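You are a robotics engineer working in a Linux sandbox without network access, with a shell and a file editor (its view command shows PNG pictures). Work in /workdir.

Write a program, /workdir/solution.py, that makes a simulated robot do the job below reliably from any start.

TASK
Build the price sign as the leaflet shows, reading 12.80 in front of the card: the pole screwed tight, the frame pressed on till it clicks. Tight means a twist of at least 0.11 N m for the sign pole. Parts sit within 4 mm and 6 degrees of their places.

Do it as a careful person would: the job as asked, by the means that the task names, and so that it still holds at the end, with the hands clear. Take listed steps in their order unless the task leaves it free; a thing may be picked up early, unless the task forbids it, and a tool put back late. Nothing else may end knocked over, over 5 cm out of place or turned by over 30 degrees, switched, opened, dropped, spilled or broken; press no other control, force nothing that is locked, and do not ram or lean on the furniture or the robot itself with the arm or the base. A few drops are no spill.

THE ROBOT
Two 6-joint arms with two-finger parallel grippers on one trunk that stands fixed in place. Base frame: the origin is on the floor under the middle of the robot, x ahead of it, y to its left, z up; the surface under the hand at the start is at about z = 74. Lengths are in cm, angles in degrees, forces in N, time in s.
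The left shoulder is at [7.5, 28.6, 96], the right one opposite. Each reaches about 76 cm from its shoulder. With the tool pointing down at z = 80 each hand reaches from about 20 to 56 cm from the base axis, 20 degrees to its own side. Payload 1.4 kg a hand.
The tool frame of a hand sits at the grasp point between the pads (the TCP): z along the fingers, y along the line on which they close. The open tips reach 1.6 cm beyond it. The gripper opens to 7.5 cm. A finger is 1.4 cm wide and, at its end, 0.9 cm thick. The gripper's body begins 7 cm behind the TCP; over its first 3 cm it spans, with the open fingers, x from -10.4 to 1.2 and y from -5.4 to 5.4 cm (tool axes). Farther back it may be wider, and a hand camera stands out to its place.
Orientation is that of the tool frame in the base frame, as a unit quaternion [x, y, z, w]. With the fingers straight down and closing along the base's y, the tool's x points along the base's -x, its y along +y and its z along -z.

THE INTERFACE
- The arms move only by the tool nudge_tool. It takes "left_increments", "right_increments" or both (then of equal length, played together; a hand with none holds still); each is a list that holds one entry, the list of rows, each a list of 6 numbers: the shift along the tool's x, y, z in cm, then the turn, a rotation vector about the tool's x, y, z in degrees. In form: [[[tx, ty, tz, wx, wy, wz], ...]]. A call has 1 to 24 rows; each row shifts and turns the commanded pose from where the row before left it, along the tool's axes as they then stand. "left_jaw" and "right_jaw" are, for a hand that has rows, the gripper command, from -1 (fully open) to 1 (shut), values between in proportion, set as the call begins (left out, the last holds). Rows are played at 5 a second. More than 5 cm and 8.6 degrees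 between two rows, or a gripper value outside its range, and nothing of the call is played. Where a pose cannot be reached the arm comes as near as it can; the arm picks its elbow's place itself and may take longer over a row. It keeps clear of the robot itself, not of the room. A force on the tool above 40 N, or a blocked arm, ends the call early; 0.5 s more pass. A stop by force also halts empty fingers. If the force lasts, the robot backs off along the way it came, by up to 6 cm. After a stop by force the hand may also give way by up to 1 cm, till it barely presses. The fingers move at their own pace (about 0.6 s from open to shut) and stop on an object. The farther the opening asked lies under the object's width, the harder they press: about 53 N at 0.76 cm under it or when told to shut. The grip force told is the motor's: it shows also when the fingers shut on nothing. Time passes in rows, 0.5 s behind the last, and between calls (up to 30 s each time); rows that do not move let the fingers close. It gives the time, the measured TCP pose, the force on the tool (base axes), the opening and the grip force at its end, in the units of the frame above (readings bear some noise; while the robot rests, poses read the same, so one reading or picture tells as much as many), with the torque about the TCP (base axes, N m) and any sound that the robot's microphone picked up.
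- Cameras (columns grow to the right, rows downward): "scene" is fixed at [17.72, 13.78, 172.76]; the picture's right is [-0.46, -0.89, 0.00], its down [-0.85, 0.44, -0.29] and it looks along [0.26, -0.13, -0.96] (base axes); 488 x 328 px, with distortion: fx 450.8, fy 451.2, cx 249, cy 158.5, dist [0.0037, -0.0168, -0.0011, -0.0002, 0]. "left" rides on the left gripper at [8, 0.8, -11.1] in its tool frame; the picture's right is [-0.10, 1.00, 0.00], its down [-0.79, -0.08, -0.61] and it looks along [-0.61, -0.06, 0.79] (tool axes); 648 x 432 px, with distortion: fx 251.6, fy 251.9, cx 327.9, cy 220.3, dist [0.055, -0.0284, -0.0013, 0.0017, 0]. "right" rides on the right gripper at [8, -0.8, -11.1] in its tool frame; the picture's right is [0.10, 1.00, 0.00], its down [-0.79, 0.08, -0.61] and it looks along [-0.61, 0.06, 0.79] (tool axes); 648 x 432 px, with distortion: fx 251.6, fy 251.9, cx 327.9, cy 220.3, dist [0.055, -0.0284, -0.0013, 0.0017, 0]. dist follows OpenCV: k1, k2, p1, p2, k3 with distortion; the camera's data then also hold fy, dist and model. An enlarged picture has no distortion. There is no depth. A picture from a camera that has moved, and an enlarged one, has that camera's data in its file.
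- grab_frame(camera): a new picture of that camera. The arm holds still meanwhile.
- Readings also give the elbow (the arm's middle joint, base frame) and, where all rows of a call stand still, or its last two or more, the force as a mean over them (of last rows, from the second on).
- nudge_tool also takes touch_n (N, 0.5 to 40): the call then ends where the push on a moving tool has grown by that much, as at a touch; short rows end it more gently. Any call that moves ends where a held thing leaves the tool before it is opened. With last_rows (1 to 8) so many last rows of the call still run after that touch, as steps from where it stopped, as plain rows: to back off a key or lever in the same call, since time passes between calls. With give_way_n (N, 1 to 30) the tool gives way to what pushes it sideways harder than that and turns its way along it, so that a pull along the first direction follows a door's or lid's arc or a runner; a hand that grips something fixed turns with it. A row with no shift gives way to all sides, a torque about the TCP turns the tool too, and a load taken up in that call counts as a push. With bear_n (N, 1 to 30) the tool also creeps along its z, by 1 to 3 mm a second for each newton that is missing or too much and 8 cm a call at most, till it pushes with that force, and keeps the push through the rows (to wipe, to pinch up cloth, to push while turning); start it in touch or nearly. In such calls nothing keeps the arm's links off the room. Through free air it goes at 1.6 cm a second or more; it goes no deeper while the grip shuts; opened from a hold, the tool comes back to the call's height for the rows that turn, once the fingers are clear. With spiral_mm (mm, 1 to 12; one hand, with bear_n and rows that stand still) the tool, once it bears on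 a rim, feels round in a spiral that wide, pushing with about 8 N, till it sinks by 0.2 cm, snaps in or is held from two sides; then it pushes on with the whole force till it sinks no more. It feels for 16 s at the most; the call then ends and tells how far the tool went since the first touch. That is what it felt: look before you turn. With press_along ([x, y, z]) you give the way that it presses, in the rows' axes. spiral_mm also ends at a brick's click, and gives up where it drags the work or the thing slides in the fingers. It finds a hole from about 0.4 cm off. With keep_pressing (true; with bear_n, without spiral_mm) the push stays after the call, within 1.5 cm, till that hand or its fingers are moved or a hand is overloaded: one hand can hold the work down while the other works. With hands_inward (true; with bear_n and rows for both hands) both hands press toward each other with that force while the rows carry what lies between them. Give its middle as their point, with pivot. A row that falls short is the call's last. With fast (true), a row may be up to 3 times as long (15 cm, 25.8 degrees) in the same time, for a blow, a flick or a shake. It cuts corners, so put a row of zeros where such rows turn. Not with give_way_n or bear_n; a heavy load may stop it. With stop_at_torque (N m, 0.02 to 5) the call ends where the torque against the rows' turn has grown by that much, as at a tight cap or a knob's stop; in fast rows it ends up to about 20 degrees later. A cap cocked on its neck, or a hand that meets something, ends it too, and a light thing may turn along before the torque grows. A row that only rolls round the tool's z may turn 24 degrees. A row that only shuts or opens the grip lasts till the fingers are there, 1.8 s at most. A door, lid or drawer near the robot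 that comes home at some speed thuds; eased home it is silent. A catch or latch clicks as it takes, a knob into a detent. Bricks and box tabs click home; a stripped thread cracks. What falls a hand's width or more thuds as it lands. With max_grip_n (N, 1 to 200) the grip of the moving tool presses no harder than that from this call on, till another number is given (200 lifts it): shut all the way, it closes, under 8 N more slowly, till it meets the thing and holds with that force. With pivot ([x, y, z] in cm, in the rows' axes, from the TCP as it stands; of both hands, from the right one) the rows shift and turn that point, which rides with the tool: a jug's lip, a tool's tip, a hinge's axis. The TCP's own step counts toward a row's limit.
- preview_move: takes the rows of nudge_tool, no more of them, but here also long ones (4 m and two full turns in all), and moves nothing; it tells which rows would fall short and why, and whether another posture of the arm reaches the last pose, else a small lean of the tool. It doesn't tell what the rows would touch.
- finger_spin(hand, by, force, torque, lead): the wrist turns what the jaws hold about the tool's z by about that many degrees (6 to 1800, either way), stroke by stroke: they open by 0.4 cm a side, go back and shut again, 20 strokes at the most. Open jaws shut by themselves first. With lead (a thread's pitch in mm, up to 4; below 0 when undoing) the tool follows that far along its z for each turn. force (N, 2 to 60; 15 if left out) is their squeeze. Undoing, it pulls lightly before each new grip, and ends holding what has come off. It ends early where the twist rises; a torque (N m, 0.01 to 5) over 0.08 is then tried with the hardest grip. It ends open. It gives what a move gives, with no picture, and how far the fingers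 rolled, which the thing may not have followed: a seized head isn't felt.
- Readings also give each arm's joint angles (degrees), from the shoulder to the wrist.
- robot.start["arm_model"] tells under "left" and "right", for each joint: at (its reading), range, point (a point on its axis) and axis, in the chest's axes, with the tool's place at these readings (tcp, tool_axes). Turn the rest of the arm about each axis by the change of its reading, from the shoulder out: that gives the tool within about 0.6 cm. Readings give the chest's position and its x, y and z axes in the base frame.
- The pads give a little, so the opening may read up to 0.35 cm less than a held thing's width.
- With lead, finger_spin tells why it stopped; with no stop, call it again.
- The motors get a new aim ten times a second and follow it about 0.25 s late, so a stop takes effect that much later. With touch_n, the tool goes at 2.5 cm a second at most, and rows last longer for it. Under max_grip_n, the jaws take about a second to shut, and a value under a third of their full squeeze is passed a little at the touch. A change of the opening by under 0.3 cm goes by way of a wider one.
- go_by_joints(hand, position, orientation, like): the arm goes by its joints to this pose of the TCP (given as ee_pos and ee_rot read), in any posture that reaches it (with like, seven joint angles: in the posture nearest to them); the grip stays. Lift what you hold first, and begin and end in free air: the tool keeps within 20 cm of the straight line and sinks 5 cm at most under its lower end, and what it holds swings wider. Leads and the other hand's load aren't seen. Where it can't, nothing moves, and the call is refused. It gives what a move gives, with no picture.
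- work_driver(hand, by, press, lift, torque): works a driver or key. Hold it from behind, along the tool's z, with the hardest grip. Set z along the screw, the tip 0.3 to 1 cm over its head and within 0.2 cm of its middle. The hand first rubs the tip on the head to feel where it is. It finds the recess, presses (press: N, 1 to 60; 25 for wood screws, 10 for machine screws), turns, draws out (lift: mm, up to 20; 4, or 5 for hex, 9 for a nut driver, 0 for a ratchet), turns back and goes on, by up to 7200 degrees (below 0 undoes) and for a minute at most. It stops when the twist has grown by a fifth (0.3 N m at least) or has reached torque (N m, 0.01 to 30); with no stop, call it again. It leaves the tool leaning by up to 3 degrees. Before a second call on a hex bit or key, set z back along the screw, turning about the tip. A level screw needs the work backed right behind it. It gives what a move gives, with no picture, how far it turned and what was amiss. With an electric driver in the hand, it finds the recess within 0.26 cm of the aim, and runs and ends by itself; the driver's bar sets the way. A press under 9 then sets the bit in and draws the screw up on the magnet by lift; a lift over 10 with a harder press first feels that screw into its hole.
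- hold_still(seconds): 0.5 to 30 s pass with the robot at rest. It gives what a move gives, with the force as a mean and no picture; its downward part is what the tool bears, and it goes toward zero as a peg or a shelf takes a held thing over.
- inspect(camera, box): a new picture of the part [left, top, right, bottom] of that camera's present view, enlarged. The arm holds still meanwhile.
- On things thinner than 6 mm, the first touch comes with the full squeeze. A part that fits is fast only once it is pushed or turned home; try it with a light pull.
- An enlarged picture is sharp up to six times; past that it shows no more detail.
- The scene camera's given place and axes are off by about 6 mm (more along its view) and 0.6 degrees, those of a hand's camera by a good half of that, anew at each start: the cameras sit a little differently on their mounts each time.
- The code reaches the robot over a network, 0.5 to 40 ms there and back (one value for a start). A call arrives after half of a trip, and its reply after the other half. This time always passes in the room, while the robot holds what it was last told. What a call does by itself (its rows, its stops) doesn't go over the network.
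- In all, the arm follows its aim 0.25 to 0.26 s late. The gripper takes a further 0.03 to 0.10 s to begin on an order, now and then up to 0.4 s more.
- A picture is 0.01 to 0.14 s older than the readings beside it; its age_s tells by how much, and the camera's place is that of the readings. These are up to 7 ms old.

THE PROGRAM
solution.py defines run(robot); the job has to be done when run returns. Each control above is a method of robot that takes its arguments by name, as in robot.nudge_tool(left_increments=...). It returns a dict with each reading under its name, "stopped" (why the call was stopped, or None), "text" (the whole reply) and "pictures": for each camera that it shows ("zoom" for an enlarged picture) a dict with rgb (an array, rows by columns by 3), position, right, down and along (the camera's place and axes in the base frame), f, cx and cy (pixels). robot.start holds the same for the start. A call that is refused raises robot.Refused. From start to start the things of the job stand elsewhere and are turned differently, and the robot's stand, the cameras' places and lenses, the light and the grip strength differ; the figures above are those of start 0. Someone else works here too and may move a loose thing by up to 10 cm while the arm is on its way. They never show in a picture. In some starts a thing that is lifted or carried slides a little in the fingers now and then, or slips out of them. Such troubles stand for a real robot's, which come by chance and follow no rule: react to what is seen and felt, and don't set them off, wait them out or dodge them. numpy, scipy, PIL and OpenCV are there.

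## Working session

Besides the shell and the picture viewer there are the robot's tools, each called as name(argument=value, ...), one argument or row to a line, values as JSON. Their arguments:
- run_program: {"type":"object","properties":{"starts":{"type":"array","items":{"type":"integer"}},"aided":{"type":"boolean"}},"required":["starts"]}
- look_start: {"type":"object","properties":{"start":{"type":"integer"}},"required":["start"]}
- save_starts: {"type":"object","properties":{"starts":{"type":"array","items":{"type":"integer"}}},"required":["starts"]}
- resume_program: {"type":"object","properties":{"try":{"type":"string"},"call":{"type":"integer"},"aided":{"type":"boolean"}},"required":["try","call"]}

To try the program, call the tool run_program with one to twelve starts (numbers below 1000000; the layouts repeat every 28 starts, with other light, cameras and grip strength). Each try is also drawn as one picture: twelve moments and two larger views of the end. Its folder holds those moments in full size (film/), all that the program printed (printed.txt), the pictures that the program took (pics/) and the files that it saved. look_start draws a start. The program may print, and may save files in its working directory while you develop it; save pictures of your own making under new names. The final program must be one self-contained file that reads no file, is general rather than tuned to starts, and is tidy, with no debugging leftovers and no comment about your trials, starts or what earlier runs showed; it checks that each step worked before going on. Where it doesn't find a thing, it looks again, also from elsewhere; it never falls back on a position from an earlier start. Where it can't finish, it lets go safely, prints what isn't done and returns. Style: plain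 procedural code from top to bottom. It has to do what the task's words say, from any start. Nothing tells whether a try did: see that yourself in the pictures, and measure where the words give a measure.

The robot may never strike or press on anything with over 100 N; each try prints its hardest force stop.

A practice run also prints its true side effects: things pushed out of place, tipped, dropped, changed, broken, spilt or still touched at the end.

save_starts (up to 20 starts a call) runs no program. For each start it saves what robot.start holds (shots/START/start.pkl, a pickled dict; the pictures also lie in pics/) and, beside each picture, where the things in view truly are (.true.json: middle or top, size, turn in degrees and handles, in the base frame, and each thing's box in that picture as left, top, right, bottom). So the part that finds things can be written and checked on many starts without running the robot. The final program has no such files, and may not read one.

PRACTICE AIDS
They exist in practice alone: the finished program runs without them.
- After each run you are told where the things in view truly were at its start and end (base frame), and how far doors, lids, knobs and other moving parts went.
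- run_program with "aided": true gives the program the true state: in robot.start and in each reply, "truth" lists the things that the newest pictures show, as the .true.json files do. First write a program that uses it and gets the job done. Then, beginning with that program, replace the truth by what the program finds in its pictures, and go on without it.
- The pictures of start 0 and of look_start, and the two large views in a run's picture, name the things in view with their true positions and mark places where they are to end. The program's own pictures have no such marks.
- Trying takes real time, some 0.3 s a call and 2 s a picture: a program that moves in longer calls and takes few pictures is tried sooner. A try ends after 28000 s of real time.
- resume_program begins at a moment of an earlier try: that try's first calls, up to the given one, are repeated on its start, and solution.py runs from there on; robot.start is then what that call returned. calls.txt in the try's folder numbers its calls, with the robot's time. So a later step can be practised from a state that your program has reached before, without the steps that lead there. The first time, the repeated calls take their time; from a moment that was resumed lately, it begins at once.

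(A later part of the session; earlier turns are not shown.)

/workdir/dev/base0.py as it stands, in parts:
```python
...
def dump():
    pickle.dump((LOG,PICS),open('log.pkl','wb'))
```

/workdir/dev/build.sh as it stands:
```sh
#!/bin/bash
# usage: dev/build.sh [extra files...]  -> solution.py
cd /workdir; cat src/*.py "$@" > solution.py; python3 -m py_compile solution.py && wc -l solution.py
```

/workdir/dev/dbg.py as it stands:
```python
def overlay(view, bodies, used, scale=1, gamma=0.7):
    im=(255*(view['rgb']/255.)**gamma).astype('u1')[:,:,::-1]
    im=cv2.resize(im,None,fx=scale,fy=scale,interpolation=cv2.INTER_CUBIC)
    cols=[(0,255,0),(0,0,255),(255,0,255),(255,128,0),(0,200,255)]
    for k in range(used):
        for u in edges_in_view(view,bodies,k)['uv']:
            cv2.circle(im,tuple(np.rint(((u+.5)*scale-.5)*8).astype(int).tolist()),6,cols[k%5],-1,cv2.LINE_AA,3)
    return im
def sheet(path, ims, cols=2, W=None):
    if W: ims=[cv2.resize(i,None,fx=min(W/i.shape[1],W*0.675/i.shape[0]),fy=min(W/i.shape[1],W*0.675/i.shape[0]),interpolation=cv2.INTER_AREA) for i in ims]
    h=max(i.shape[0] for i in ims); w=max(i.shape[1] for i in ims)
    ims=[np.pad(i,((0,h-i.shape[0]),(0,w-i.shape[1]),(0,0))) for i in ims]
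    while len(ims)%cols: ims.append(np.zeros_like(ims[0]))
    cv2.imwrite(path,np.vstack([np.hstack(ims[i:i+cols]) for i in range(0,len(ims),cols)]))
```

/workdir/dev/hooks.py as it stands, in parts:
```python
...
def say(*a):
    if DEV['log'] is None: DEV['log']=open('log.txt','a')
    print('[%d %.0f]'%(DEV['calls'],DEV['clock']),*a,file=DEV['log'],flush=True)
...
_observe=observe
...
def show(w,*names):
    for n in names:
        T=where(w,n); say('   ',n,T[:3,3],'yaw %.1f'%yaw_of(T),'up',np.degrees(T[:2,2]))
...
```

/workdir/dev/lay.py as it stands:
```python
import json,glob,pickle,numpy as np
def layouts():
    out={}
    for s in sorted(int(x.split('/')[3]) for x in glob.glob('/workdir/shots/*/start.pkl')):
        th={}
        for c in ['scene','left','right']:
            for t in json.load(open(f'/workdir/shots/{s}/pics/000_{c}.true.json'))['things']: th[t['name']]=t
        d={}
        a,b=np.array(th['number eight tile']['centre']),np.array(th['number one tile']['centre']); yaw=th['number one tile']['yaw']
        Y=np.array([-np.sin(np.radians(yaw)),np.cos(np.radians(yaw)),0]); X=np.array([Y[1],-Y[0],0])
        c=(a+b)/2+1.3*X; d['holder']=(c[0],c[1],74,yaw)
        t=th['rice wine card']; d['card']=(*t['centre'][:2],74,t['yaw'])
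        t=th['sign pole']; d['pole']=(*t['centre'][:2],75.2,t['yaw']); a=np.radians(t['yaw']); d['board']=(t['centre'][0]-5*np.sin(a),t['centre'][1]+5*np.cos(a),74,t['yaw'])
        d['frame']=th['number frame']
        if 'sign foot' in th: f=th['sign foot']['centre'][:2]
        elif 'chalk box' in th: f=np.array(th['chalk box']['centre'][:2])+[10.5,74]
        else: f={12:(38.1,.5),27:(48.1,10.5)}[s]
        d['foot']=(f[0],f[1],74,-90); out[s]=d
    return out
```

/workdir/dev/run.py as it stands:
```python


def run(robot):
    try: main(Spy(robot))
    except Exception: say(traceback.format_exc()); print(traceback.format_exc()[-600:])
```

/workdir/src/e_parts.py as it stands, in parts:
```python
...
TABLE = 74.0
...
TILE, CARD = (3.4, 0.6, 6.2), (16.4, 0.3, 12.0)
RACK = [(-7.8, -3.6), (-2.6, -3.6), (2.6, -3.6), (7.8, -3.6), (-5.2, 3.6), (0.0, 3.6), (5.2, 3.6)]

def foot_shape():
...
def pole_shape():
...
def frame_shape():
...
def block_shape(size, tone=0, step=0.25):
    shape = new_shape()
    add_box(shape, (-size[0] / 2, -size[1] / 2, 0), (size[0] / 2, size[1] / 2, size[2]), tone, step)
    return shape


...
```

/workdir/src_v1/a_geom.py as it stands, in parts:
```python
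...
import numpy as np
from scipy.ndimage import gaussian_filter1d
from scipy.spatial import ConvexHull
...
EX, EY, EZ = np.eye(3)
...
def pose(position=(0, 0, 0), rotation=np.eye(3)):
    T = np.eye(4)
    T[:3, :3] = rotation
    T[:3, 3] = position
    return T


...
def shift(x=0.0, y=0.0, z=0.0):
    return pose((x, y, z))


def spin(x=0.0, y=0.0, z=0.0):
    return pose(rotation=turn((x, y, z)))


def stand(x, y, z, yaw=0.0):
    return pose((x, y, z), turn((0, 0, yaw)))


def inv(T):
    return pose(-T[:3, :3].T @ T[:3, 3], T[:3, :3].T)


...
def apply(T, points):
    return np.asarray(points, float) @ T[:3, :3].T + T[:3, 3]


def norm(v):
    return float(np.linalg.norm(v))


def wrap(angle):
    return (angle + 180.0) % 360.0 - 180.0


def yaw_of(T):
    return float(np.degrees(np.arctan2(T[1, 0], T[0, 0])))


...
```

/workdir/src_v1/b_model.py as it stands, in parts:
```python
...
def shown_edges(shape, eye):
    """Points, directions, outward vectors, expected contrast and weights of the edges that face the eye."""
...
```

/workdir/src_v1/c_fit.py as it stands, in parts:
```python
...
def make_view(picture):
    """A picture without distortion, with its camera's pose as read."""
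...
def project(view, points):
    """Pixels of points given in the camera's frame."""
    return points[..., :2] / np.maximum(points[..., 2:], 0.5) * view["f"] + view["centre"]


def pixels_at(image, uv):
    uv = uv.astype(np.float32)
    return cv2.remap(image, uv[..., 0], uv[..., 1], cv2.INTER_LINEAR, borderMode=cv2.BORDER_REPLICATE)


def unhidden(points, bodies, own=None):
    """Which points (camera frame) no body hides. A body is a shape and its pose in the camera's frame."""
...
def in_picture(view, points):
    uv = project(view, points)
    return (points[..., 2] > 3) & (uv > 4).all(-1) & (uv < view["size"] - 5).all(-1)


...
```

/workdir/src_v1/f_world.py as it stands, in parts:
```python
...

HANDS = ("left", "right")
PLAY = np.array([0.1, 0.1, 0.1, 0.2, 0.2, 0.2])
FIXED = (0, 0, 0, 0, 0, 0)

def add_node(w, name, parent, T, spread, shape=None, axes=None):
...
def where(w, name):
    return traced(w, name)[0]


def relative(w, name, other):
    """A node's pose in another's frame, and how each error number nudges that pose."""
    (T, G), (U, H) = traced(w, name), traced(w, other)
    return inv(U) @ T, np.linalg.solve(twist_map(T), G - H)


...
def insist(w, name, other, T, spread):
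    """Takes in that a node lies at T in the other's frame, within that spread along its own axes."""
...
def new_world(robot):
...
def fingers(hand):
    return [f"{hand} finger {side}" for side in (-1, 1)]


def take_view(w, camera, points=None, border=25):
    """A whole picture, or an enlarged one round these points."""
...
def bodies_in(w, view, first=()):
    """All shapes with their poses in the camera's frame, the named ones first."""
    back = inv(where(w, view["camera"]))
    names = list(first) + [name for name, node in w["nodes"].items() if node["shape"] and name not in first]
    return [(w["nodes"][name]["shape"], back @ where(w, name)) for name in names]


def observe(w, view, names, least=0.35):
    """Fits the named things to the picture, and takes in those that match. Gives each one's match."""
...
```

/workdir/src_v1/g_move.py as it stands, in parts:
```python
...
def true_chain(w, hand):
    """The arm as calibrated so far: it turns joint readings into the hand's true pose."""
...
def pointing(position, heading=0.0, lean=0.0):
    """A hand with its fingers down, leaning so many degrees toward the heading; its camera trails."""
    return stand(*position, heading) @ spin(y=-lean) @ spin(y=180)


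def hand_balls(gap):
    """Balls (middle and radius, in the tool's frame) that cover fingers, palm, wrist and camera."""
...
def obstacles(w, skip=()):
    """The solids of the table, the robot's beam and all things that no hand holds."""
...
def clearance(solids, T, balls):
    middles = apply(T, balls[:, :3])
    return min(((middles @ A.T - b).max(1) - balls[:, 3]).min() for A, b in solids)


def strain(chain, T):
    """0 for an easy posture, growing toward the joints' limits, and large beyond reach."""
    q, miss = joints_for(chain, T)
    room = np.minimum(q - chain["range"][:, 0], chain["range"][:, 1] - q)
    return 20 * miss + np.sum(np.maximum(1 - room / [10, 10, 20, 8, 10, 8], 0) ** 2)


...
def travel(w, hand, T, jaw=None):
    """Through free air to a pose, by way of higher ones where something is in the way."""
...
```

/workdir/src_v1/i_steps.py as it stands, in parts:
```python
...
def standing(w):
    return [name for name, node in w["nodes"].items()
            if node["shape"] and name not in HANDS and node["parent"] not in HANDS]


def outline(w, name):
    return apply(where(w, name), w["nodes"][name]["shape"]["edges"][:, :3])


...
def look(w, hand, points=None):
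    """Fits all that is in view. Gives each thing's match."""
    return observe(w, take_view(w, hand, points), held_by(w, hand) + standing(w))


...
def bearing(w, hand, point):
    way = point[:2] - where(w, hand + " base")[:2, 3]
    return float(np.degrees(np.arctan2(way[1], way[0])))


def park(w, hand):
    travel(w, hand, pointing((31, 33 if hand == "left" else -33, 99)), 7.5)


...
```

View /workdir/pics/a.png

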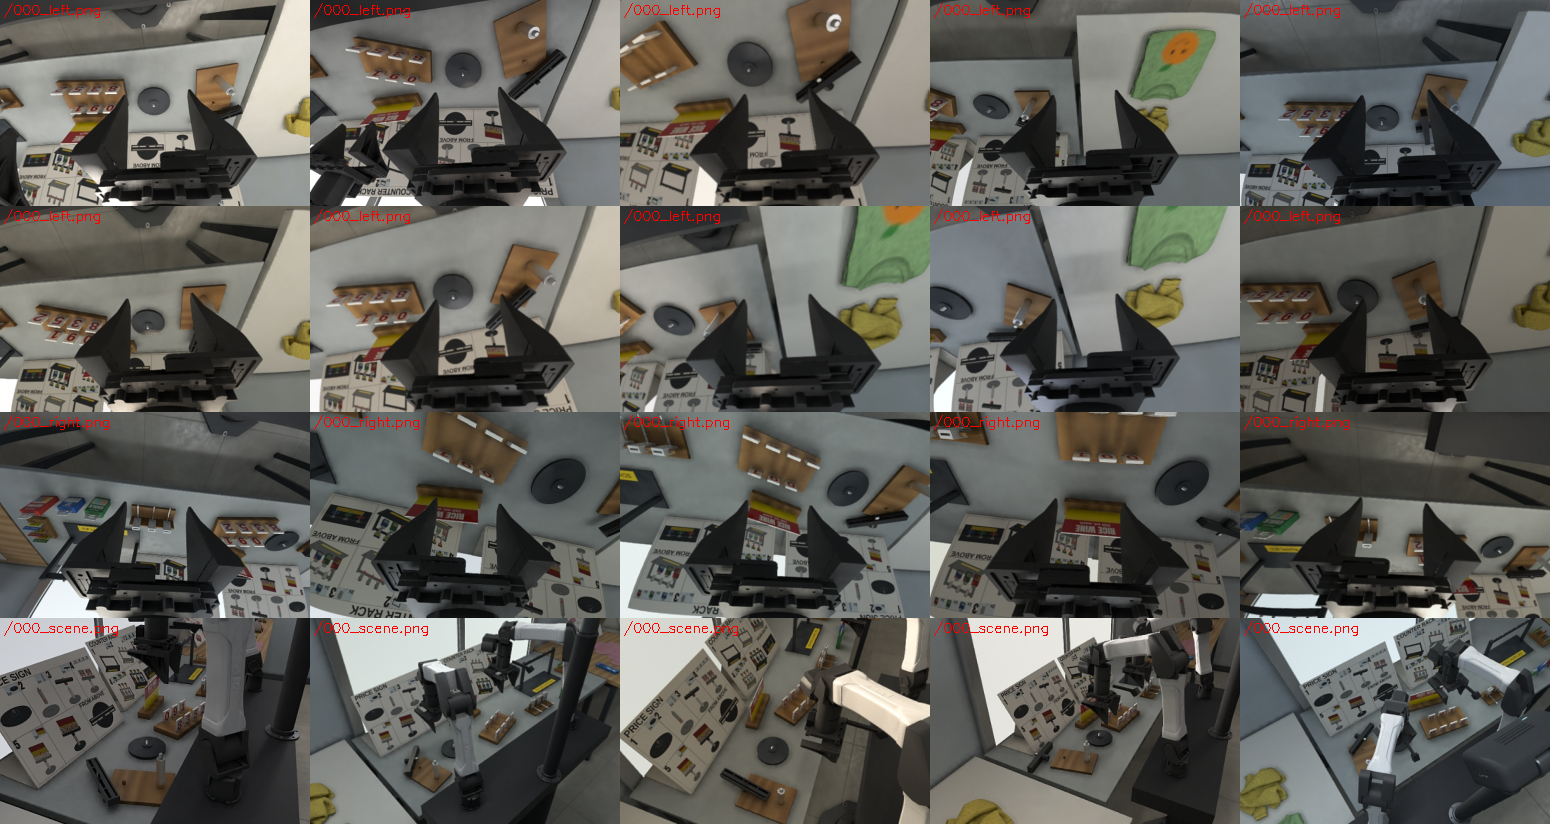

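```bash
cd /workdir && cat > src/h_find.py <<'E'


# ---------------------------------------------------------------- finding things

ON_TABLE = (0.9, 0.9, 0.03, 0.1, 0.1, 4.5)
GRID = np.stack(np.meshgrid(np.arange(4, 84, 0.5), np.arange(-60, 60, 0.5), indexing="ij"), -1)
DARK, WARM = np.array([-1, -1, -1]) / 3 / 0.45, np.array([1, 0, -1]) / 0.4


def rim_pairs(length, width, z, reach=1.1):
    """Pairs of points just inside and just outside a rectangle."""
    inner = np.maximum(np.array([length, width]) / 2 - reach, 0)
    pairs = [((x, s * inner[1], z), (x, s * (width / 2 + reach), z))
             for s in (-1, 1) for x in np.linspace(-inner[0], inner[0], int(length / 2))]
    pairs += [((s * inner[0], y, z), (s * (length / 2 + reach), y, z))
              for s in (-1, 1) for y in np.linspace(-inner[1], inner[1], max(2, int(width / 2)))]
    return pairs


def likely_places(w, view, tone, pairs, yaws, count):
    """The places (x, y, yaw) on the table where the pairs' first points have more of that tone than the second."""
    back, pairs = inv(where(w, view["camera"])), np.array(pairs, float)
    image = cv2.GaussianBlur(view["tones"] @ tone.astype(np.float32), (0, 0), view["f"] / 200)
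    hands = [(node["shape"], back @ where(w, name)) for name, node in w["nodes"].items()
             if node["shape"] and (name in HANDS or node["parent"] in HANDS)]
    layers = {}
    for z in np.unique(pairs[..., 2]):
        points = apply(back, np.dstack([GRID, np.full(GRID.shape[:2], TABLE + z)]))
        shows = in_picture(view, points)
        shows[shows] = unhidden(points[shows], hands)
        layers[z] = np.where(shows, pixels_at(image, project(view, points)), np.nan)
    scores = np.zeros((len(yaws),) + GRID[24:-24, 24:-24].shape[:2])
    for score, yaw in zip(scores, yaws):
        for pair in apply(spin(z=yaw), pairs):
            cells = np.rint(2 * pair[:, :2]).astype(int) + 24
            inside, outside = (layers[z][i:i + len(score), j:j + score.shape[1]]
                               for (i, j), z in zip(cells, pairs[0, :, 2] * 0 + pair[:, 2].round(6)))
            score += np.nan_to_num(np.clip(inside - outside, -0.5, 1)) / len(pairs)
    scores = gaussian_filter1d(gaussian_filter1d(scores, 1.2, axis=1), 1.2, axis=2)
    places = []
    for _ in range(count):
        k, i, j = np.unravel_index(scores.argmax(), scores.shape)
        if scores[k, i, j] > 0.3:
            places.append((*GRID[i + 24, j + 24], yaws[k]))
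        scores[:, max(i - 6, 0):i + 7, max(j - 6, 0):j + 7] = 0
    return places


def frame_postures(middle, yaw):
    """The frame with its bar at that place: upright or on either side, and either way round."""
    return [stand(*middle[:2], TABLE + height, yaw + flip) @ spin(x=roll) @ shift(z=-3.5)
            for height, roll in ((4.1, 0), (1.7, 90), (1.7, -90)) for flip in (0, 180)]


def guesses(w, view, name):
    """Poses worth trying for a thing, from the picture's colours."""
    yaws = np.arange(-180, 0, 7.5)
    if name == "frame":
        places = likely_places(w, view, DARK, rim_pairs(17.6, 3, 3.0, 1.5), yaws, 2)
        return [T for x, y, yaw in places for T in frame_postures((x, y), yaw)]
    if name == "pole":
        return [where(w, "board") @ shift(0, y, 1.2) for y in (-5, 5) if "board" in w["nodes"]]
    if name == "foot":
        ring = [apply(spin(z=a), [(4.9, 0, 1), (7.3, 0, 1)]) for a in range(0, 360, 15)]
        places = likely_places(w, view, DARK, ring, [-90], 3)
    elif name == "easel":
        sides = [((s * 7.2, 0, z), (s * 10, 0, z)) for s in (-1, 1) for z in (3, 5, 7, 9, 11)]
        ends = [pair for x in np.linspace(-7, 7, 7) for pair in (((x, 0, 11), (x, 0, 15)), ((x, -1.5, 2), (x, -4, 0)))]
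        places = likely_places(w, view, WARM, sides + ends, yaws, 3)
    else:
        length, width, height = BOARD if name == "board" else RACK
        places = likely_places(w, view, WARM, rim_pairs(length, width, height / 2, 1.3), yaws, 3)
    return [stand(x, y, TABLE, yaw) for x, y, yaw in places]


def set_down(w, name, T):
    """Enters a thing at a guessed pose. Gives its name with those of the things that it carries."""
    if name == "foot":
        add_node(w, name, None, T, ON_TABLE[:5] + (0,), foot_shape())
    elif name == "pole":
        add_node(w, name, "board", inv(where(w, "board")) @ T, (0.15, 0.15, 0.05, 1, 1, 0), pole_shape())
    elif name == "frame":
        spread = (0.9, 0.9, 0.6, 1, 1, 4.5) if T[2, 2] > 0.7 else (0.9, 0.9, 0.4, 5, 3, 4.5)
        add_node(w, name, None, T, spread, frame_shape(), stand(*apply(T, 3.5 * EZ), yaw_of(T)))
    else:
        add_node(w, name, None, T, ON_TABLE, block_shape({"board": BOARD, "rack": RACK, "easel": EASEL}[name]))
    if name == "rack":
        for k, (x, y) in enumerate(SLOTS):
            if w["nodes"].get(f"tile {k}", {"parent": name})["parent"] == name:
                add_node(w, f"tile {k}", name, shift(x, y, 0.5), (0.06, 0.06, 0.03, 2, 0.7, 1), block_shape(TILE, 1))
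    if name == "easel" and w["nodes"].get("card", {"parent": name})["parent"] == name:
        add_node(w, "card", name, shift(0, 0, 0.5), (0.06, 0.06, 0.03, 1.5, 0.3, 0.5), block_shape(CARD))
    return [name] + [other for other, node in w["nodes"].items() if node["parent"] == name and name in ("rack", "easel")]


def discover(w, view, name, poses, least=0.6):
    """Tries these poses for a thing, and takes the best if enough of the thing shows and matches."""
    best = (least, None)
    for T in poses:
        trial = dict(w, nodes={key: dict(node) for key, node in w["nodes"].items()}, cov=w["cov"].copy())
        names = set_down(trial, name, T)
        matches = observe(trial, view, names, 0)
        shape, U = bodies_in(trial, view, [name])[0]
        rim = apply(U, shown_edges(shape, inv(U)[:3, 3])[:, :3])
        hands = bodies_in(trial, view, [part for hand in HANDS for part in [hand] + fingers(hand)])[:6]
        showing = np.mean(in_picture(view, rim) & unhidden(rim, hands))
        share = (matches.get(name, 0) + np.mean(list(matches.values()) or [0])) / 2 * min(1, showing / 0.75)
        TRIED.append((name, round(share, 2), {k: round(v, 2) for k, v in matches.items()}, round(showing, 2), where(trial, name)))
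        best = max(best, (share, trial), key=lambda pair: pair[0])
    if best[1]:
        w.update(best[1])
    return bool(best[1])
TRIED = []
E
python3 - <<'E'
p='/workdir/src/e_parts.py'; s=open(p).read()
s=s.replace("RACK = [(-7.8","BOARD, RACK, EASEL = (12.0, 17.0, 1.2), (21.0, 10.4, 2.0), (18.5, 5.0, 2.5)\nSLOTS = [(-7.8"); open(p,'w').write(s)
p='/workdir/src/h_find.py'; s=open(p).read()
s=s.replace("zip(cells, pairs[0, :, 2] * 0 + pair[:, 2].round(6))","zip(cells, pair[:, 2].round(3))").replace("for z in np.unique(pairs[..., 2]):","for z in np.unique(pairs[..., 2].round(3)):"); open(p,'w').write(s)
E
cat > dev/t24.py <<'E'
import sys; sys.path.insert(0,'dev')
exec(open('dev/lib.py').read())
from lay import layouts
from multiprocessing import Pool
L=layouts()
class R: pass
def one(s):
    cv2.setNumThreads(1)
    r=R(); r.start=pickle.load(open(f'shots/{s}/start.pkl','rb')); out=[]; d=L[s]
    true={'foot':d['foot'],'board':d['board'],'rack':d['holder'],'easel':d['card'],'pole':d['pole'],'frame':(*d['frame']['centre'],d['frame']['yaw'])}
    for h in HANDS:
        w=new_world(r); v=w['lens'][h]; v['camera']=h+' camera'; t0=time.time()
        for n in ('foot','board','pole','rack','easel','frame'):
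            TRIED.clear(); discover(w,v,n,guesses(w,v,n))
            for _,share,m,showing,T in TRIED:
                p=apply(T,(0,0,3.05))[:2] if n=='frame' else T[:2,3]
                good=norm(p-np.array(true[n][:2]))<4.5
                if n=='frame' and good: good=2 if abs(wrap(yaw_of(T)-true[n][3]))<20 and abs(np.degrees(np.arccos(T[2,2]))-d['frame']['tilt'])<25 else 1
                out.append((s,h,n,share,int(good),showing,p,m))
    return out
if __name__=='__main__':
    with Pool(8) as P: res=sum(P.map(one,list(L)),[])
    pickle.dump(res,open('dev/det.pkl','wb'))
    for n in ('foot','board','pole','rack','easel','frame'):
        for g in (2,1,0):
            best={}
            for x in res:
                if x[2]==n and x[4]==g: best[x[:2]]=max(best.get(x[:2],0),x[3])
            if best: print(n,g,' '.join('%d'%(100*v) for v in sorted(best.values(),reverse=True)[:(40 if g else 8)]))
E
nproc; export OMP_NUM_THREADS=1; time python3 dev/t24.py
```

```text
2multiprocessing.pool.RemoteTraceback: 
"""
Traceback (most recent call last):
  File "/workdir/dev/t24.py", line 14, in one
    TRIED.clear(); discover(w,v,n,guesses(w,v,n))
                                  ~~~~~~~^^^^^^^
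  File "/workdir/src/h_find.py", line 72, in guesses
    places = likely_places(w, view, WARM, rim_pairs(length, width, height / 2, 1.3), yaws, 3)
  File "/workdir/src/h_find.py", line 38, in likely_places
    score += np.nan_to_num(np.clip(inside - outside, -0.5, 1)) / len(pairs)
                                   ~~~~~~~^~~~~~~~~
ValueError: operands could not be broadcast together with shapes (112,192) (111,192) 
"""

The above exception was the direct cause of the following exception:

Traceback (most recent call last):
  File "/workdir/dev/t24.py", line 22, in <module>
    with Pool(8) as P: res=sum(P.map(one,list(L)),[])
                               ~~~~~^^^^^^^^^^^^^
ValueError: operands could not be broadcast together with shapes (112,192) (111,192) 

real	0m20.611s
user	0m31.881s
sys	0m7.391s
```

```bash
cd /workdir && sed -i 's/np.arange(4, 84, 0.5), np.arange(-60, 60, 0.5)/np.arange(2, 84, 0.5), np.arange(-60, 60, 0.5)/; s/GRID\[24:-24, 24:-24\]/GRID[28:-28, 28:-28]/; s/astype(int) + 24/astype(int) + 28/; s/GRID\[i + 24, j + 24\]/GRID[i + 28, j + 28]/' src/h_find.py && sed -i 's/Pool(8)/Pool(2)/' dev/t24.py && export OMP_NUM_THREADS=1 && time python3 dev/t24.py 2>&1 | tail -20
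```

```text
foot 1 88 88 87 87 87 87 87 87 86 85 85 85 84 84 84 84 84 83 83 83 83 83 82 82 82 82 82 82 82 81 81 81 81 81 80 80 80 80 80 79
foot 0 84 83 81 56 54 50 48 48
board 1 90 86 85 84 83 83 82 82 80 80 80 79 79 78 78 77 76 76 75 74 74 73 73 70 69 64 63 60 56 56
board 0 75 74 74 71 70 69 68 68
pole 1 86 83 82 75 73 72 71 71 69 68 66 64 63 60 60 57 56 53 42 41 37 36 34 16 0 0
pole 0 48 47 45 45 44 44 41 40
rack 1 86 83 83 82 81 80 80 80 80 80 80 79 79 79 79 79 79 79 79 79 78 78 78 77 77 77 77 77 76 76 76 76 75 74 74 72 72 64 61 60
rack 0 67 59 57 57 56 53 53 53
easel 1 88 88 88 87 87 87 86 85 84 83 83 83 82 82 82 82 81 81 81 80 79 76 75 73 71 62 56 56 44 44 32 30 30
easel 0 79 75 68 65 62 60 60 59
frame 2 85 85 80 80 79 79 77 76 74 73 62 56 55 48
frame 1 86 81 79 77 76 74 73 67 66 64 60 60 56
frame 0 72 70 69 69 68 67 67 66
real	2m8.659s
user	3m40.083s
sys	0m5.163s
```

```bash
cd /workdir && cat > dev/t25.py <<'E'
import sys; sys.path.insert(0,'dev')
import pickle,numpy as np
from lay import layouts
L=layouts(); res=pickle.load(open('dev/det.pkl','rb'))
for n,th in (('foot',.6),('board',.66),('rack',.6),('easel',.64),('frame',.66)):
    seen=set()
    for x in sorted(res,key=lambda x:-x[3]):
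        if x[2]==n and x[4]==0 and x[3]>th and x[:2] not in seen:
            seen.add(x[:2]); print(n,x[0],x[1],'%.2f'%x[3],'show',x[5],'rel foot',np.round(x[6]-L[x[0]]['foot'][:2]),'true best %.2f'%max([y[3] for y in res if y[:3]==x[:3] and y[4]]+[0]))
for s in L:
    for h in ('left','right'):
        a=[(x[4],x[3]) for x in res if x[:3]==(s,h,'frame') and x[4]]
        if a and max(b for _,b in a)>.6: print(s,h[0],'%.2f/%.2f'%(max([b for g,b in a if g==2]+[0]),max([b for g,b in a if g==1]+[0])),end='; ')
E
python3 dev/t25.py
```

```text
foot 23 left 0.84 show 0.82 rel foot [6. 2.] true best 0.00
foot 17 right 0.83 show 1.0 rel foot [3. 5.] true best 0.84
foot 26 right 0.81 show 1.0 rel foot [ 0. -5.] true best 0.00
board 26 right 0.75 show 1.0 rel foot [ 9. 14.] true best 0.74
board 18 right 0.74 show 1.0 rel foot [ -5. -57.] true best 0.00
board 27 right 0.74 show 0.8 rel foot [ 11. -23.] true best 0.00
board 15 right 0.71 show 1.0 rel foot [ -5. -57.] true best 0.00
board 17 right 0.70 show 0.9 rel foot [ 14. -25.] true best 0.00
board 14 right 0.69 show 1.0 rel foot [ -4. -57.] true best 0.00
board 11 right 0.68 show 0.88 rel foot [ 16. -24.] true best 0.79
board 23 left 0.68 show 0.85 rel foot [  5. -18.] true best 0.00
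board 0 left 0.67 show 0.75 rel foot [ -3. -19.] true best 0.80
board 7 right 0.67 show 1.0 rel foot [ -2. -20.] true best 0.00
rack 3 right 0.67 show 1.0 rel foot [ -0. -22.] true best 0.00
easel 23 left 0.79 show 1.0 rel foot [ 18. -26.] true best 0.00
easel 3 right 0.75 show 0.71 rel foot [ 17. -27.] true best 0.00
easel 13 right 0.68 show 0.98 rel foot [ -6. -21.] true best 0.00
easel 9 left 0.65 show 1.0 rel foot [ -7. -20.] true best 0.88
frame 3 left 0.72 show 1.0 rel foot [-4. 32.] true best 0.00
frame 11 left 0.70 show 1.0 rel foot [-11.  35.] true best 0.00
frame 1 left 0.69 show 1.0 rel foot [-10. -17.] true best 0.85
frame 22 left 0.69 show 1.0 rel foot [-12. -21.] true best 0.62
frame 16 right 0.68 show 0.95 rel foot [ 16. -61.] true best 0.00
frame 9 left 0.67 show 1.0 rel foot [ 7. 24.] true best 0.00
frame 12 left 0.67 show 1.0 rel foot [-7. 34.] true best 0.00
0 r 0.48/0.66; 1 l 0.85/0.79; 2 l 0.80/0.77; 2 r 0.74/0.73; 4 l 0.79/0.67; 13 r 0.85/0.86; 19 r 0.73/0.74; 21 l 0.79/0.76; 22 l 0.62/0.60; 22 r 0.77/0.81; 24 l 0.80/0.64; 33 l 0.76/0.60; 
```

```bash
cd /workdir && cat > dev/t26.py <<'E'
import sys; sys.path.insert(0,'dev')
exec(open('dev/lib.py').read())
from lay import layouts
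L=layouts(); res=pickle.load(open('dev/det.pkl','rb'))
class R: pass
S={}
def uvl(t): return np.stack([t[...,0]-t[...,2],t[...,1]-(t[...,0]+t[...,2])/2,t.mean(-1)],-1)
for s in L:
    r=R(); r.start=pickle.load(open(f'shots/{s}/start.pkl','rb'))
    for h in HANDS:
        v=make_view(r.start['pictures'][h]); back=inv(v['read']); C=uvl(v['tones'])
        def at(P): return np.median(pixels_at(C,project(v,apply(back,P))[None])[0],0)
        got={n:max([x for x in res if x[:3]==(s,h,n) and x[4] and x[3]>.76],key=lambda x:x[3],default=None) for n in ('foot','board','rack','easel','frame')}
        if got['foot'] is None: continue
        ring=lambda c,r,z:[(c[0]+r*np.cos(a),c[1]+r*np.sin(a),z) for a in np.arange(0,6.28,.3)]
        tb=at(ring(got['foot'][6],8.5,74)); S.setdefault('table',[]).append(tb)
        whole=np.median(C[:200,100:550].reshape(-1,3),0); S.setdefault('median',[]).append(whole-tb)
        def put(n,P): S.setdefault(n,[]).append(at(P)-tb)
        put('foot',ring(got['foot'][6],3.5,75))
        if got['board']: put('board',ring(got['board'][6],3,75.2))
        if got['rack']: put('rack',ring(got['rack'][6],3,76))
        if got['frame']: put('frame',ring(got['frame'][6],.4,77.5))
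        if got['easel']: put('yellow',ring(got['easel'][6],.2,79)); put('red',[(got['easel'][6][0],got['easel'][6][1]+y,z) for y in range(-6,7) for z in(83,84,85)])
for n,a in S.items(): a=np.array(a); print(n,len(a),'min',a.min(0),'med',np.median(a,0),'max',a.max(0))
E
python3 dev/t26.py
```

```text
table 47 min [-0.14  0.    4.41] med [-0.02  0.03  4.88] max [0.18 0.05 5.17]
median 47 min [-0.04 -0.01 -0.61] med [ 0.01  0.   -0.07] max [0.11 0.01 0.13]
foot 47 min [-0.13 -0.03 -0.79] med [-0.06 -0.02 -0.66] max [-0.01 -0.01 -0.56]
board 16 min [ 0.01 -0.01 -0.83] med [ 0.59  0.03 -0.47] max [ 0.65  0.05 -0.3 ]
rack 25 min [ 0.38 -0.   -0.55] med [ 0.54  0.02 -0.42] max [ 0.65  0.05 -0.27]
yellow 19 min [ 0.02 -0.01 -1.21] med [ 1.48  0.59 -0.67] max [ 2.09  0.87 -0.4 ]
red 19 min [ 0.02 -0.24 -1.19] med [ 0.29 -0.11 -0.42] max [ 0.76 -0.02 -0.16]
frame 7 min [-0.04 -0.03 -1.34] med [ 0.03 -0.02 -1.1 ] max [ 0.4  -0.    0.08]
```

```bash
cd /workdir
python3 - <<'E'
p='/workdir/src/h_find.py'; s=open(p).read()
a=s.index('ON_TABLE ='); b=s.index('def set_down')
s=s[:a]+'''ON_TABLE = (0.9, 0.9, 0.03, 0.1, 0.1, 4.5)
GRID = np.stack(np.meshgrid(np.arange(2, 84, 0.5), np.arange(-64, 64, 0.5), indexing="ij"), -1)


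def colours(view):
    """Maps of wood, of the red and yellow print, and of dark grey, in steps of about 1."""
    def above(values, low, high):
        return np.clip((values - low) / (high - low), 0, 1)

    r, g, b = np.moveaxis(view["tones"], 2, 0)
    warm, green = r - b, g - (r + b) / 2
    warm -= np.median(warm[np.abs(warm) < 0.3])
    printed = above(warm, 0.3, 0.5) * above(np.abs(green - 0.05), 0.1, 0.2)
    wood = above(warm, 0.2, 0.38) * (1 - printed)
    return {"wood": wood, "print": printed, "dark": -(r + g + b) / 3 / 0.45 - wood - printed}


def rim_pairs(length, width, z, reach):
    """For each side of a rectangle, pairs of points just inside and just outside."""
    x, y = max(length / 2 - reach, 0), max(width / 2 - reach, 0)
    return [side for s in (-1, 1) for side in (
        [((t, s * y, z), (t, s * (width / 2 + reach), z)) for t in np.linspace(-x, x, int(length / 2))],
        [((s * x, t, z), (s * (length / 2 + reach), t, z)) for t in np.linspace(-y, y, int(width / 2))])]


def likely_places(w, view, colour, sides, yaws, near, radius):
    """The places (x, y, yaw) near a point where the pairs' first points have that colour more than the second."""
    back = inv(where(w, view["camera"]))
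    image = cv2.GaussianBlur(colours(view)[colour], (0, 0), view["f"] / 200)
    hands = bodies_in(w, view, HAND_PARTS)[:len(HAND_PARTS)]
    layers = {}
    for z in np.unique(np.vstack(sides)[..., 2].round(2)):
        points = apply(back, np.dstack([GRID, np.full(GRID.shape[:2], TABLE + z)]))
        shows = in_picture(view, points)
        shows[shows] = unhidden(points[shows], hands)
        layers[z] = np.where(shows, pixels_at(image, project(view, points)), np.nan)
    grid = GRID[28:-28, 28:-28]
    shares = np.zeros((len(yaws), len(sides)) + grid.shape[:2], np.float32)
    for k, n in np.ndindex(shares.shape[:2]):
        for pair in apply(spin(z=yaws[k]), sides[n]):
            inside, outside = (layers[z][i:i + grid.shape[0], j:j + grid.shape[1]] for (i, j), z in
                               zip(np.rint(2 * pair[:, :2]).astype(int) + 28, pair[:, 2].round(2)))
            shares[k, n] += np.nan_to_num(np.clip(inside - outside, -0.5, 1)) / len(sides[n])
    scores = gaussian_filter(0.7 * shares.mean(1) + 0.3 * shares.min(1), (0, 1, 1))
    scores *= np.linalg.norm(grid - near[:2], axis=2) < radius
    places, least = [], max(0.4, scores.max() - 0.12)
    while scores.max() > least and len(places) < 2:
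        k, i, j = np.unravel_index(scores.argmax(), scores.shape)
        places.append((*grid[i, j], yaws[k]))
        say('coarse', colour, places[-1][0], places[-1][1], yaws[k], '%.2f' % scores.max())
        scores[:, max(i - 8, 0):i + 9, max(j - 8, 0):j + 9] = 0
    return places


def frame_postures(x, y, yaw):
    """The frame with its bar at that place: upright or on either side, and either way round."""
    return [stand(x, y, TABLE + height, yaw + flip) @ spin(x=roll) @ shift(z=-3.5)
            for height, roll in ((4.1, 0), (1.7, 90), (1.7, -90)) for flip in (0, 180)]


def guesses(w, view, name, near, radius):
    """Poses worth trying for a thing, from the picture's colours."""
    yaws = np.arange(-180, 0, 7.5)
    if name == "pole":
        return [where(w, "board") @ shift(0, y, BOARD[2]) for y in (-5, 5)]
    if name == "frame":
        places = likely_places(w, view, "dark", rim_pairs(17.6, 3, 3, 1.7), yaws, near, radius)
        return [T for place in places for T in frame_postures(*place)]
    if name == "foot":
        colour, yaws = "dark", [-90]
        sides = [[apply(spin(z=a + b), [(4.8, 0, 1), (7.4, 0, 1)]) for b in range(0, 90, 15)] for a in range(0, 360, 90)]
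    elif name == "easel":
        colour = "print"
        sides = [[((s * 7, 0, z), (s * 10, 0, z)) for z in (4, 6, 8, 10)] for s in (-1, 1)]
        sides += [[((x, 0, z), (x, 0, beyond)) for x in np.linspace(-7, 7, 8)] for z, beyond in ((10, 15), (4, 0))]
    else:
        length, width, height = BOARD if name == "board" else RACK
        colour, sides = "wood", rim_pairs(length, width, height / 2, 1.3)
    return [stand(x, y, TABLE, yaw) for x, y, yaw in likely_places(w, view, colour, sides, yaws, near, radius)]


'''+s[b:]
s=s.replace('''        hands = bodies_in(trial, view, [part for hand in HANDS for part in [hand] + fingers(hand)])[:6]
''','''        hands = bodies_in(trial, view, HAND_PARTS)[:len(HAND_PARTS)]
''').replace("block_shape(TILE, 1)","block_shape(TILE)")
s=s.replace('''        TRIED.append((name, round(share, 2), {k: round(v, 2) for k, v in matches.items()}, round(showing, 2), where(trial, name)))
''','''        say('try', name, '%.2f' % share, 'show %.2f' % showing, where(trial, name)[:3, 3], '%.0f' % yaw_of(where(trial, name)), where(trial, name)[:3, 2])
''').replace("TRIED = []\n","").replace("matches = observe(trial,","matches = _observe(trial,")
s+='''

def forget(w, name):
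    for other, node in w["nodes"].items():
        if other == name or node["parent"] == name:
            node["shape"] = None


def vantage(w, hand, point, aside=0.0, distance=22):
    """Takes the hand to where its camera sees that point well, from a heading so many degrees aside."""
    chain, solids, balls = true_chain(w, hand), obstacles(w), hand_balls(7.5)

    def cost(choice):
        T = pointing(point, *choice) @ shift(z=-distance)
        return (strain(chain, T) + max(0, 3 - clearance(solids, T, balls)) + max(0, 27 - T[0, 3])
                + abs(choice[1] - 8) / 50 + abs(choice[0] - heading - aside) / 50)

    heading = bearing(w, hand, point)
    choices = [(heading + share * aside, lean) for share in (1, 0.5, 0) for lean in (-20, -10, 0, 10, 20, 30, 40)]
    travel(w, hand, pointing(point, *min(choices, key=cost)) @ shift(z=-distance), 7.5)
    return take_view(w, hand)


def search(w, hand, name, near, radius):
    """Looks for a thing round a point, from one place after another. What it finds must also match from elsewhere."""
    forget(w, name)
    for x, y, aside in ((0, 0, 0), (9, 0, 30), (-9, 0, -30), (0, 10, -30), (0, -10, 30), (0, 0, 60), (0, 0, -60)):
        view = vantage(w, hand, np.array([near[0] + x, near[1] + y, TABLE]), aside)
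        observe(w, view, standing(w))
        if not discover(w, view, name, guesses(w, view, name, near, radius)):
            continue
        middle = apply(where(w, name), 3.5 * EZ)
        view = vantage(w, hand, middle * (1, 1, 0) + TABLE * EZ, aside - 40 if aside > 0 else aside + 40, 19)
        if observe(w, view, standing(w)).get(name, 0) > 0.55:
            return True
        forget(w, name)
    return False


def frame_sense(w, hand):
    """Settles from close by which way round the frame is."""
    middle, yaw = apply(where(w, "frame"), 3.5 * EZ), yaw_of(where(w, "frame"))
    vantage(w, hand, middle, 0, 13)
    look(w, hand)
    view = take_view(w, hand, outline(w, "frame"))
    return discover(w, view, "frame", frame_postures(*middle[:2], yaw), 0.45)


def tile_face(w, view, name):
    """How red a tile's front is, seen square on."""
    x, z = np.meshgrid(np.linspace(-1.6, 1.6, 33), np.linspace(6.2, 1.4, 49))
    T = inv(where(w, view["camera"])) @ where(w, name)
    tones = pixels_at(view["tones"], project(view, apply(T, np.dstack([x, np.full(x.shape, -0.3), z]))))
    return tones[..., 0] - tones[..., 1]


def survey(w):
    """Finds all the things of the job. Gives the name of the first that can't be found."""
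    for hand in HANDS:
        tips = apply(where(w, hand), [(0, -4.6, 0), (0, 4.6, 0), (0, 0, 1.5), (0, 0, -3)])
        observe(w, take_view(w, hand, tips), fingers(hand))
    park(w, "right")
    if not search(w, "left", "foot", np.array([41.0, 6.0]), 30):
        return "foot"
    foot = where(w, "foot")[:2, 3]
    for name, near in (("board", (-2, 21)), ("pole", None), ("frame", (6, 20))):
        if not search(w, "left", name, foot + near if near else where(w, "board")[:2, 3], 18):
            return name
    frame_sense(w, "left")
    park(w, "left")
    view = vantage(w, "right", where(w, "foot")[:3, 3] - 6 * EY)
    seen = dict(w, nodes={key: dict(node) for key, node in w["nodes"].items()}, cov=w["cov"].copy())
    if discover(seen, view, "foot", guesses(w, view, "foot", where(w, "foot")[:2, 3], 12)):
        insist(w, "foot", "right camera", relative(seen, "foot", "right camera")[0], (0.4, 0.4, 0.4, 2, 2, 90))
    observe(w, view, standing(w))
    for name, near in (("rack", (-4, -21)), ("easel", (9, -22))):
        if not search(w, "right", name, foot + near, 18):
            return name
'''
open(p,'w').write(s)
p='/workdir/src/f_world.py'; s=open(p).read()
s=s.replace('''HANDS = ("left", "right")
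''','''HANDS = ("left", "right")
HAND_PARTS = [hand + part for hand in HANDS for part in ("", " finger -1", " finger 1")]
'''); open(p,'w').write(s)
p='/workdir/src/a_geom.py'; s=open(p).read()
s=s.replace("import gaussian_filter1d","import gaussian_filter, gaussian_filter1d"); open(p,'w').write(s)
E
cat > dev/m6.py <<'E'
def main(robot):
    w=new_world(robot); say('MISSING',survey(w))
    show(w,*[n for n in ('foot','board','pole','frame','rack','easel') if n in w['nodes']])
    faces=[]
    for aside in (0,-25):
        R=where(w,'rack'); b=bearing(w,'right',R[:3,3])
        vantage(w,'right',R[:3,3]-3*EX,yaw_of(R)+90-b+aside); look(w,'right')
        v=take_view(w,'right',outline(w,'rack')); observe(w,v,standing(w)); faces.append([tile_face(w,v,'tile %d'%k) for k in range(7)])
    pickle.dump(faces,open('faces.pkl','wb'))
E
dev/build.sh dev/hooks.py dev/run.py dev/m6.py
```

```text
1299 solution.py
```

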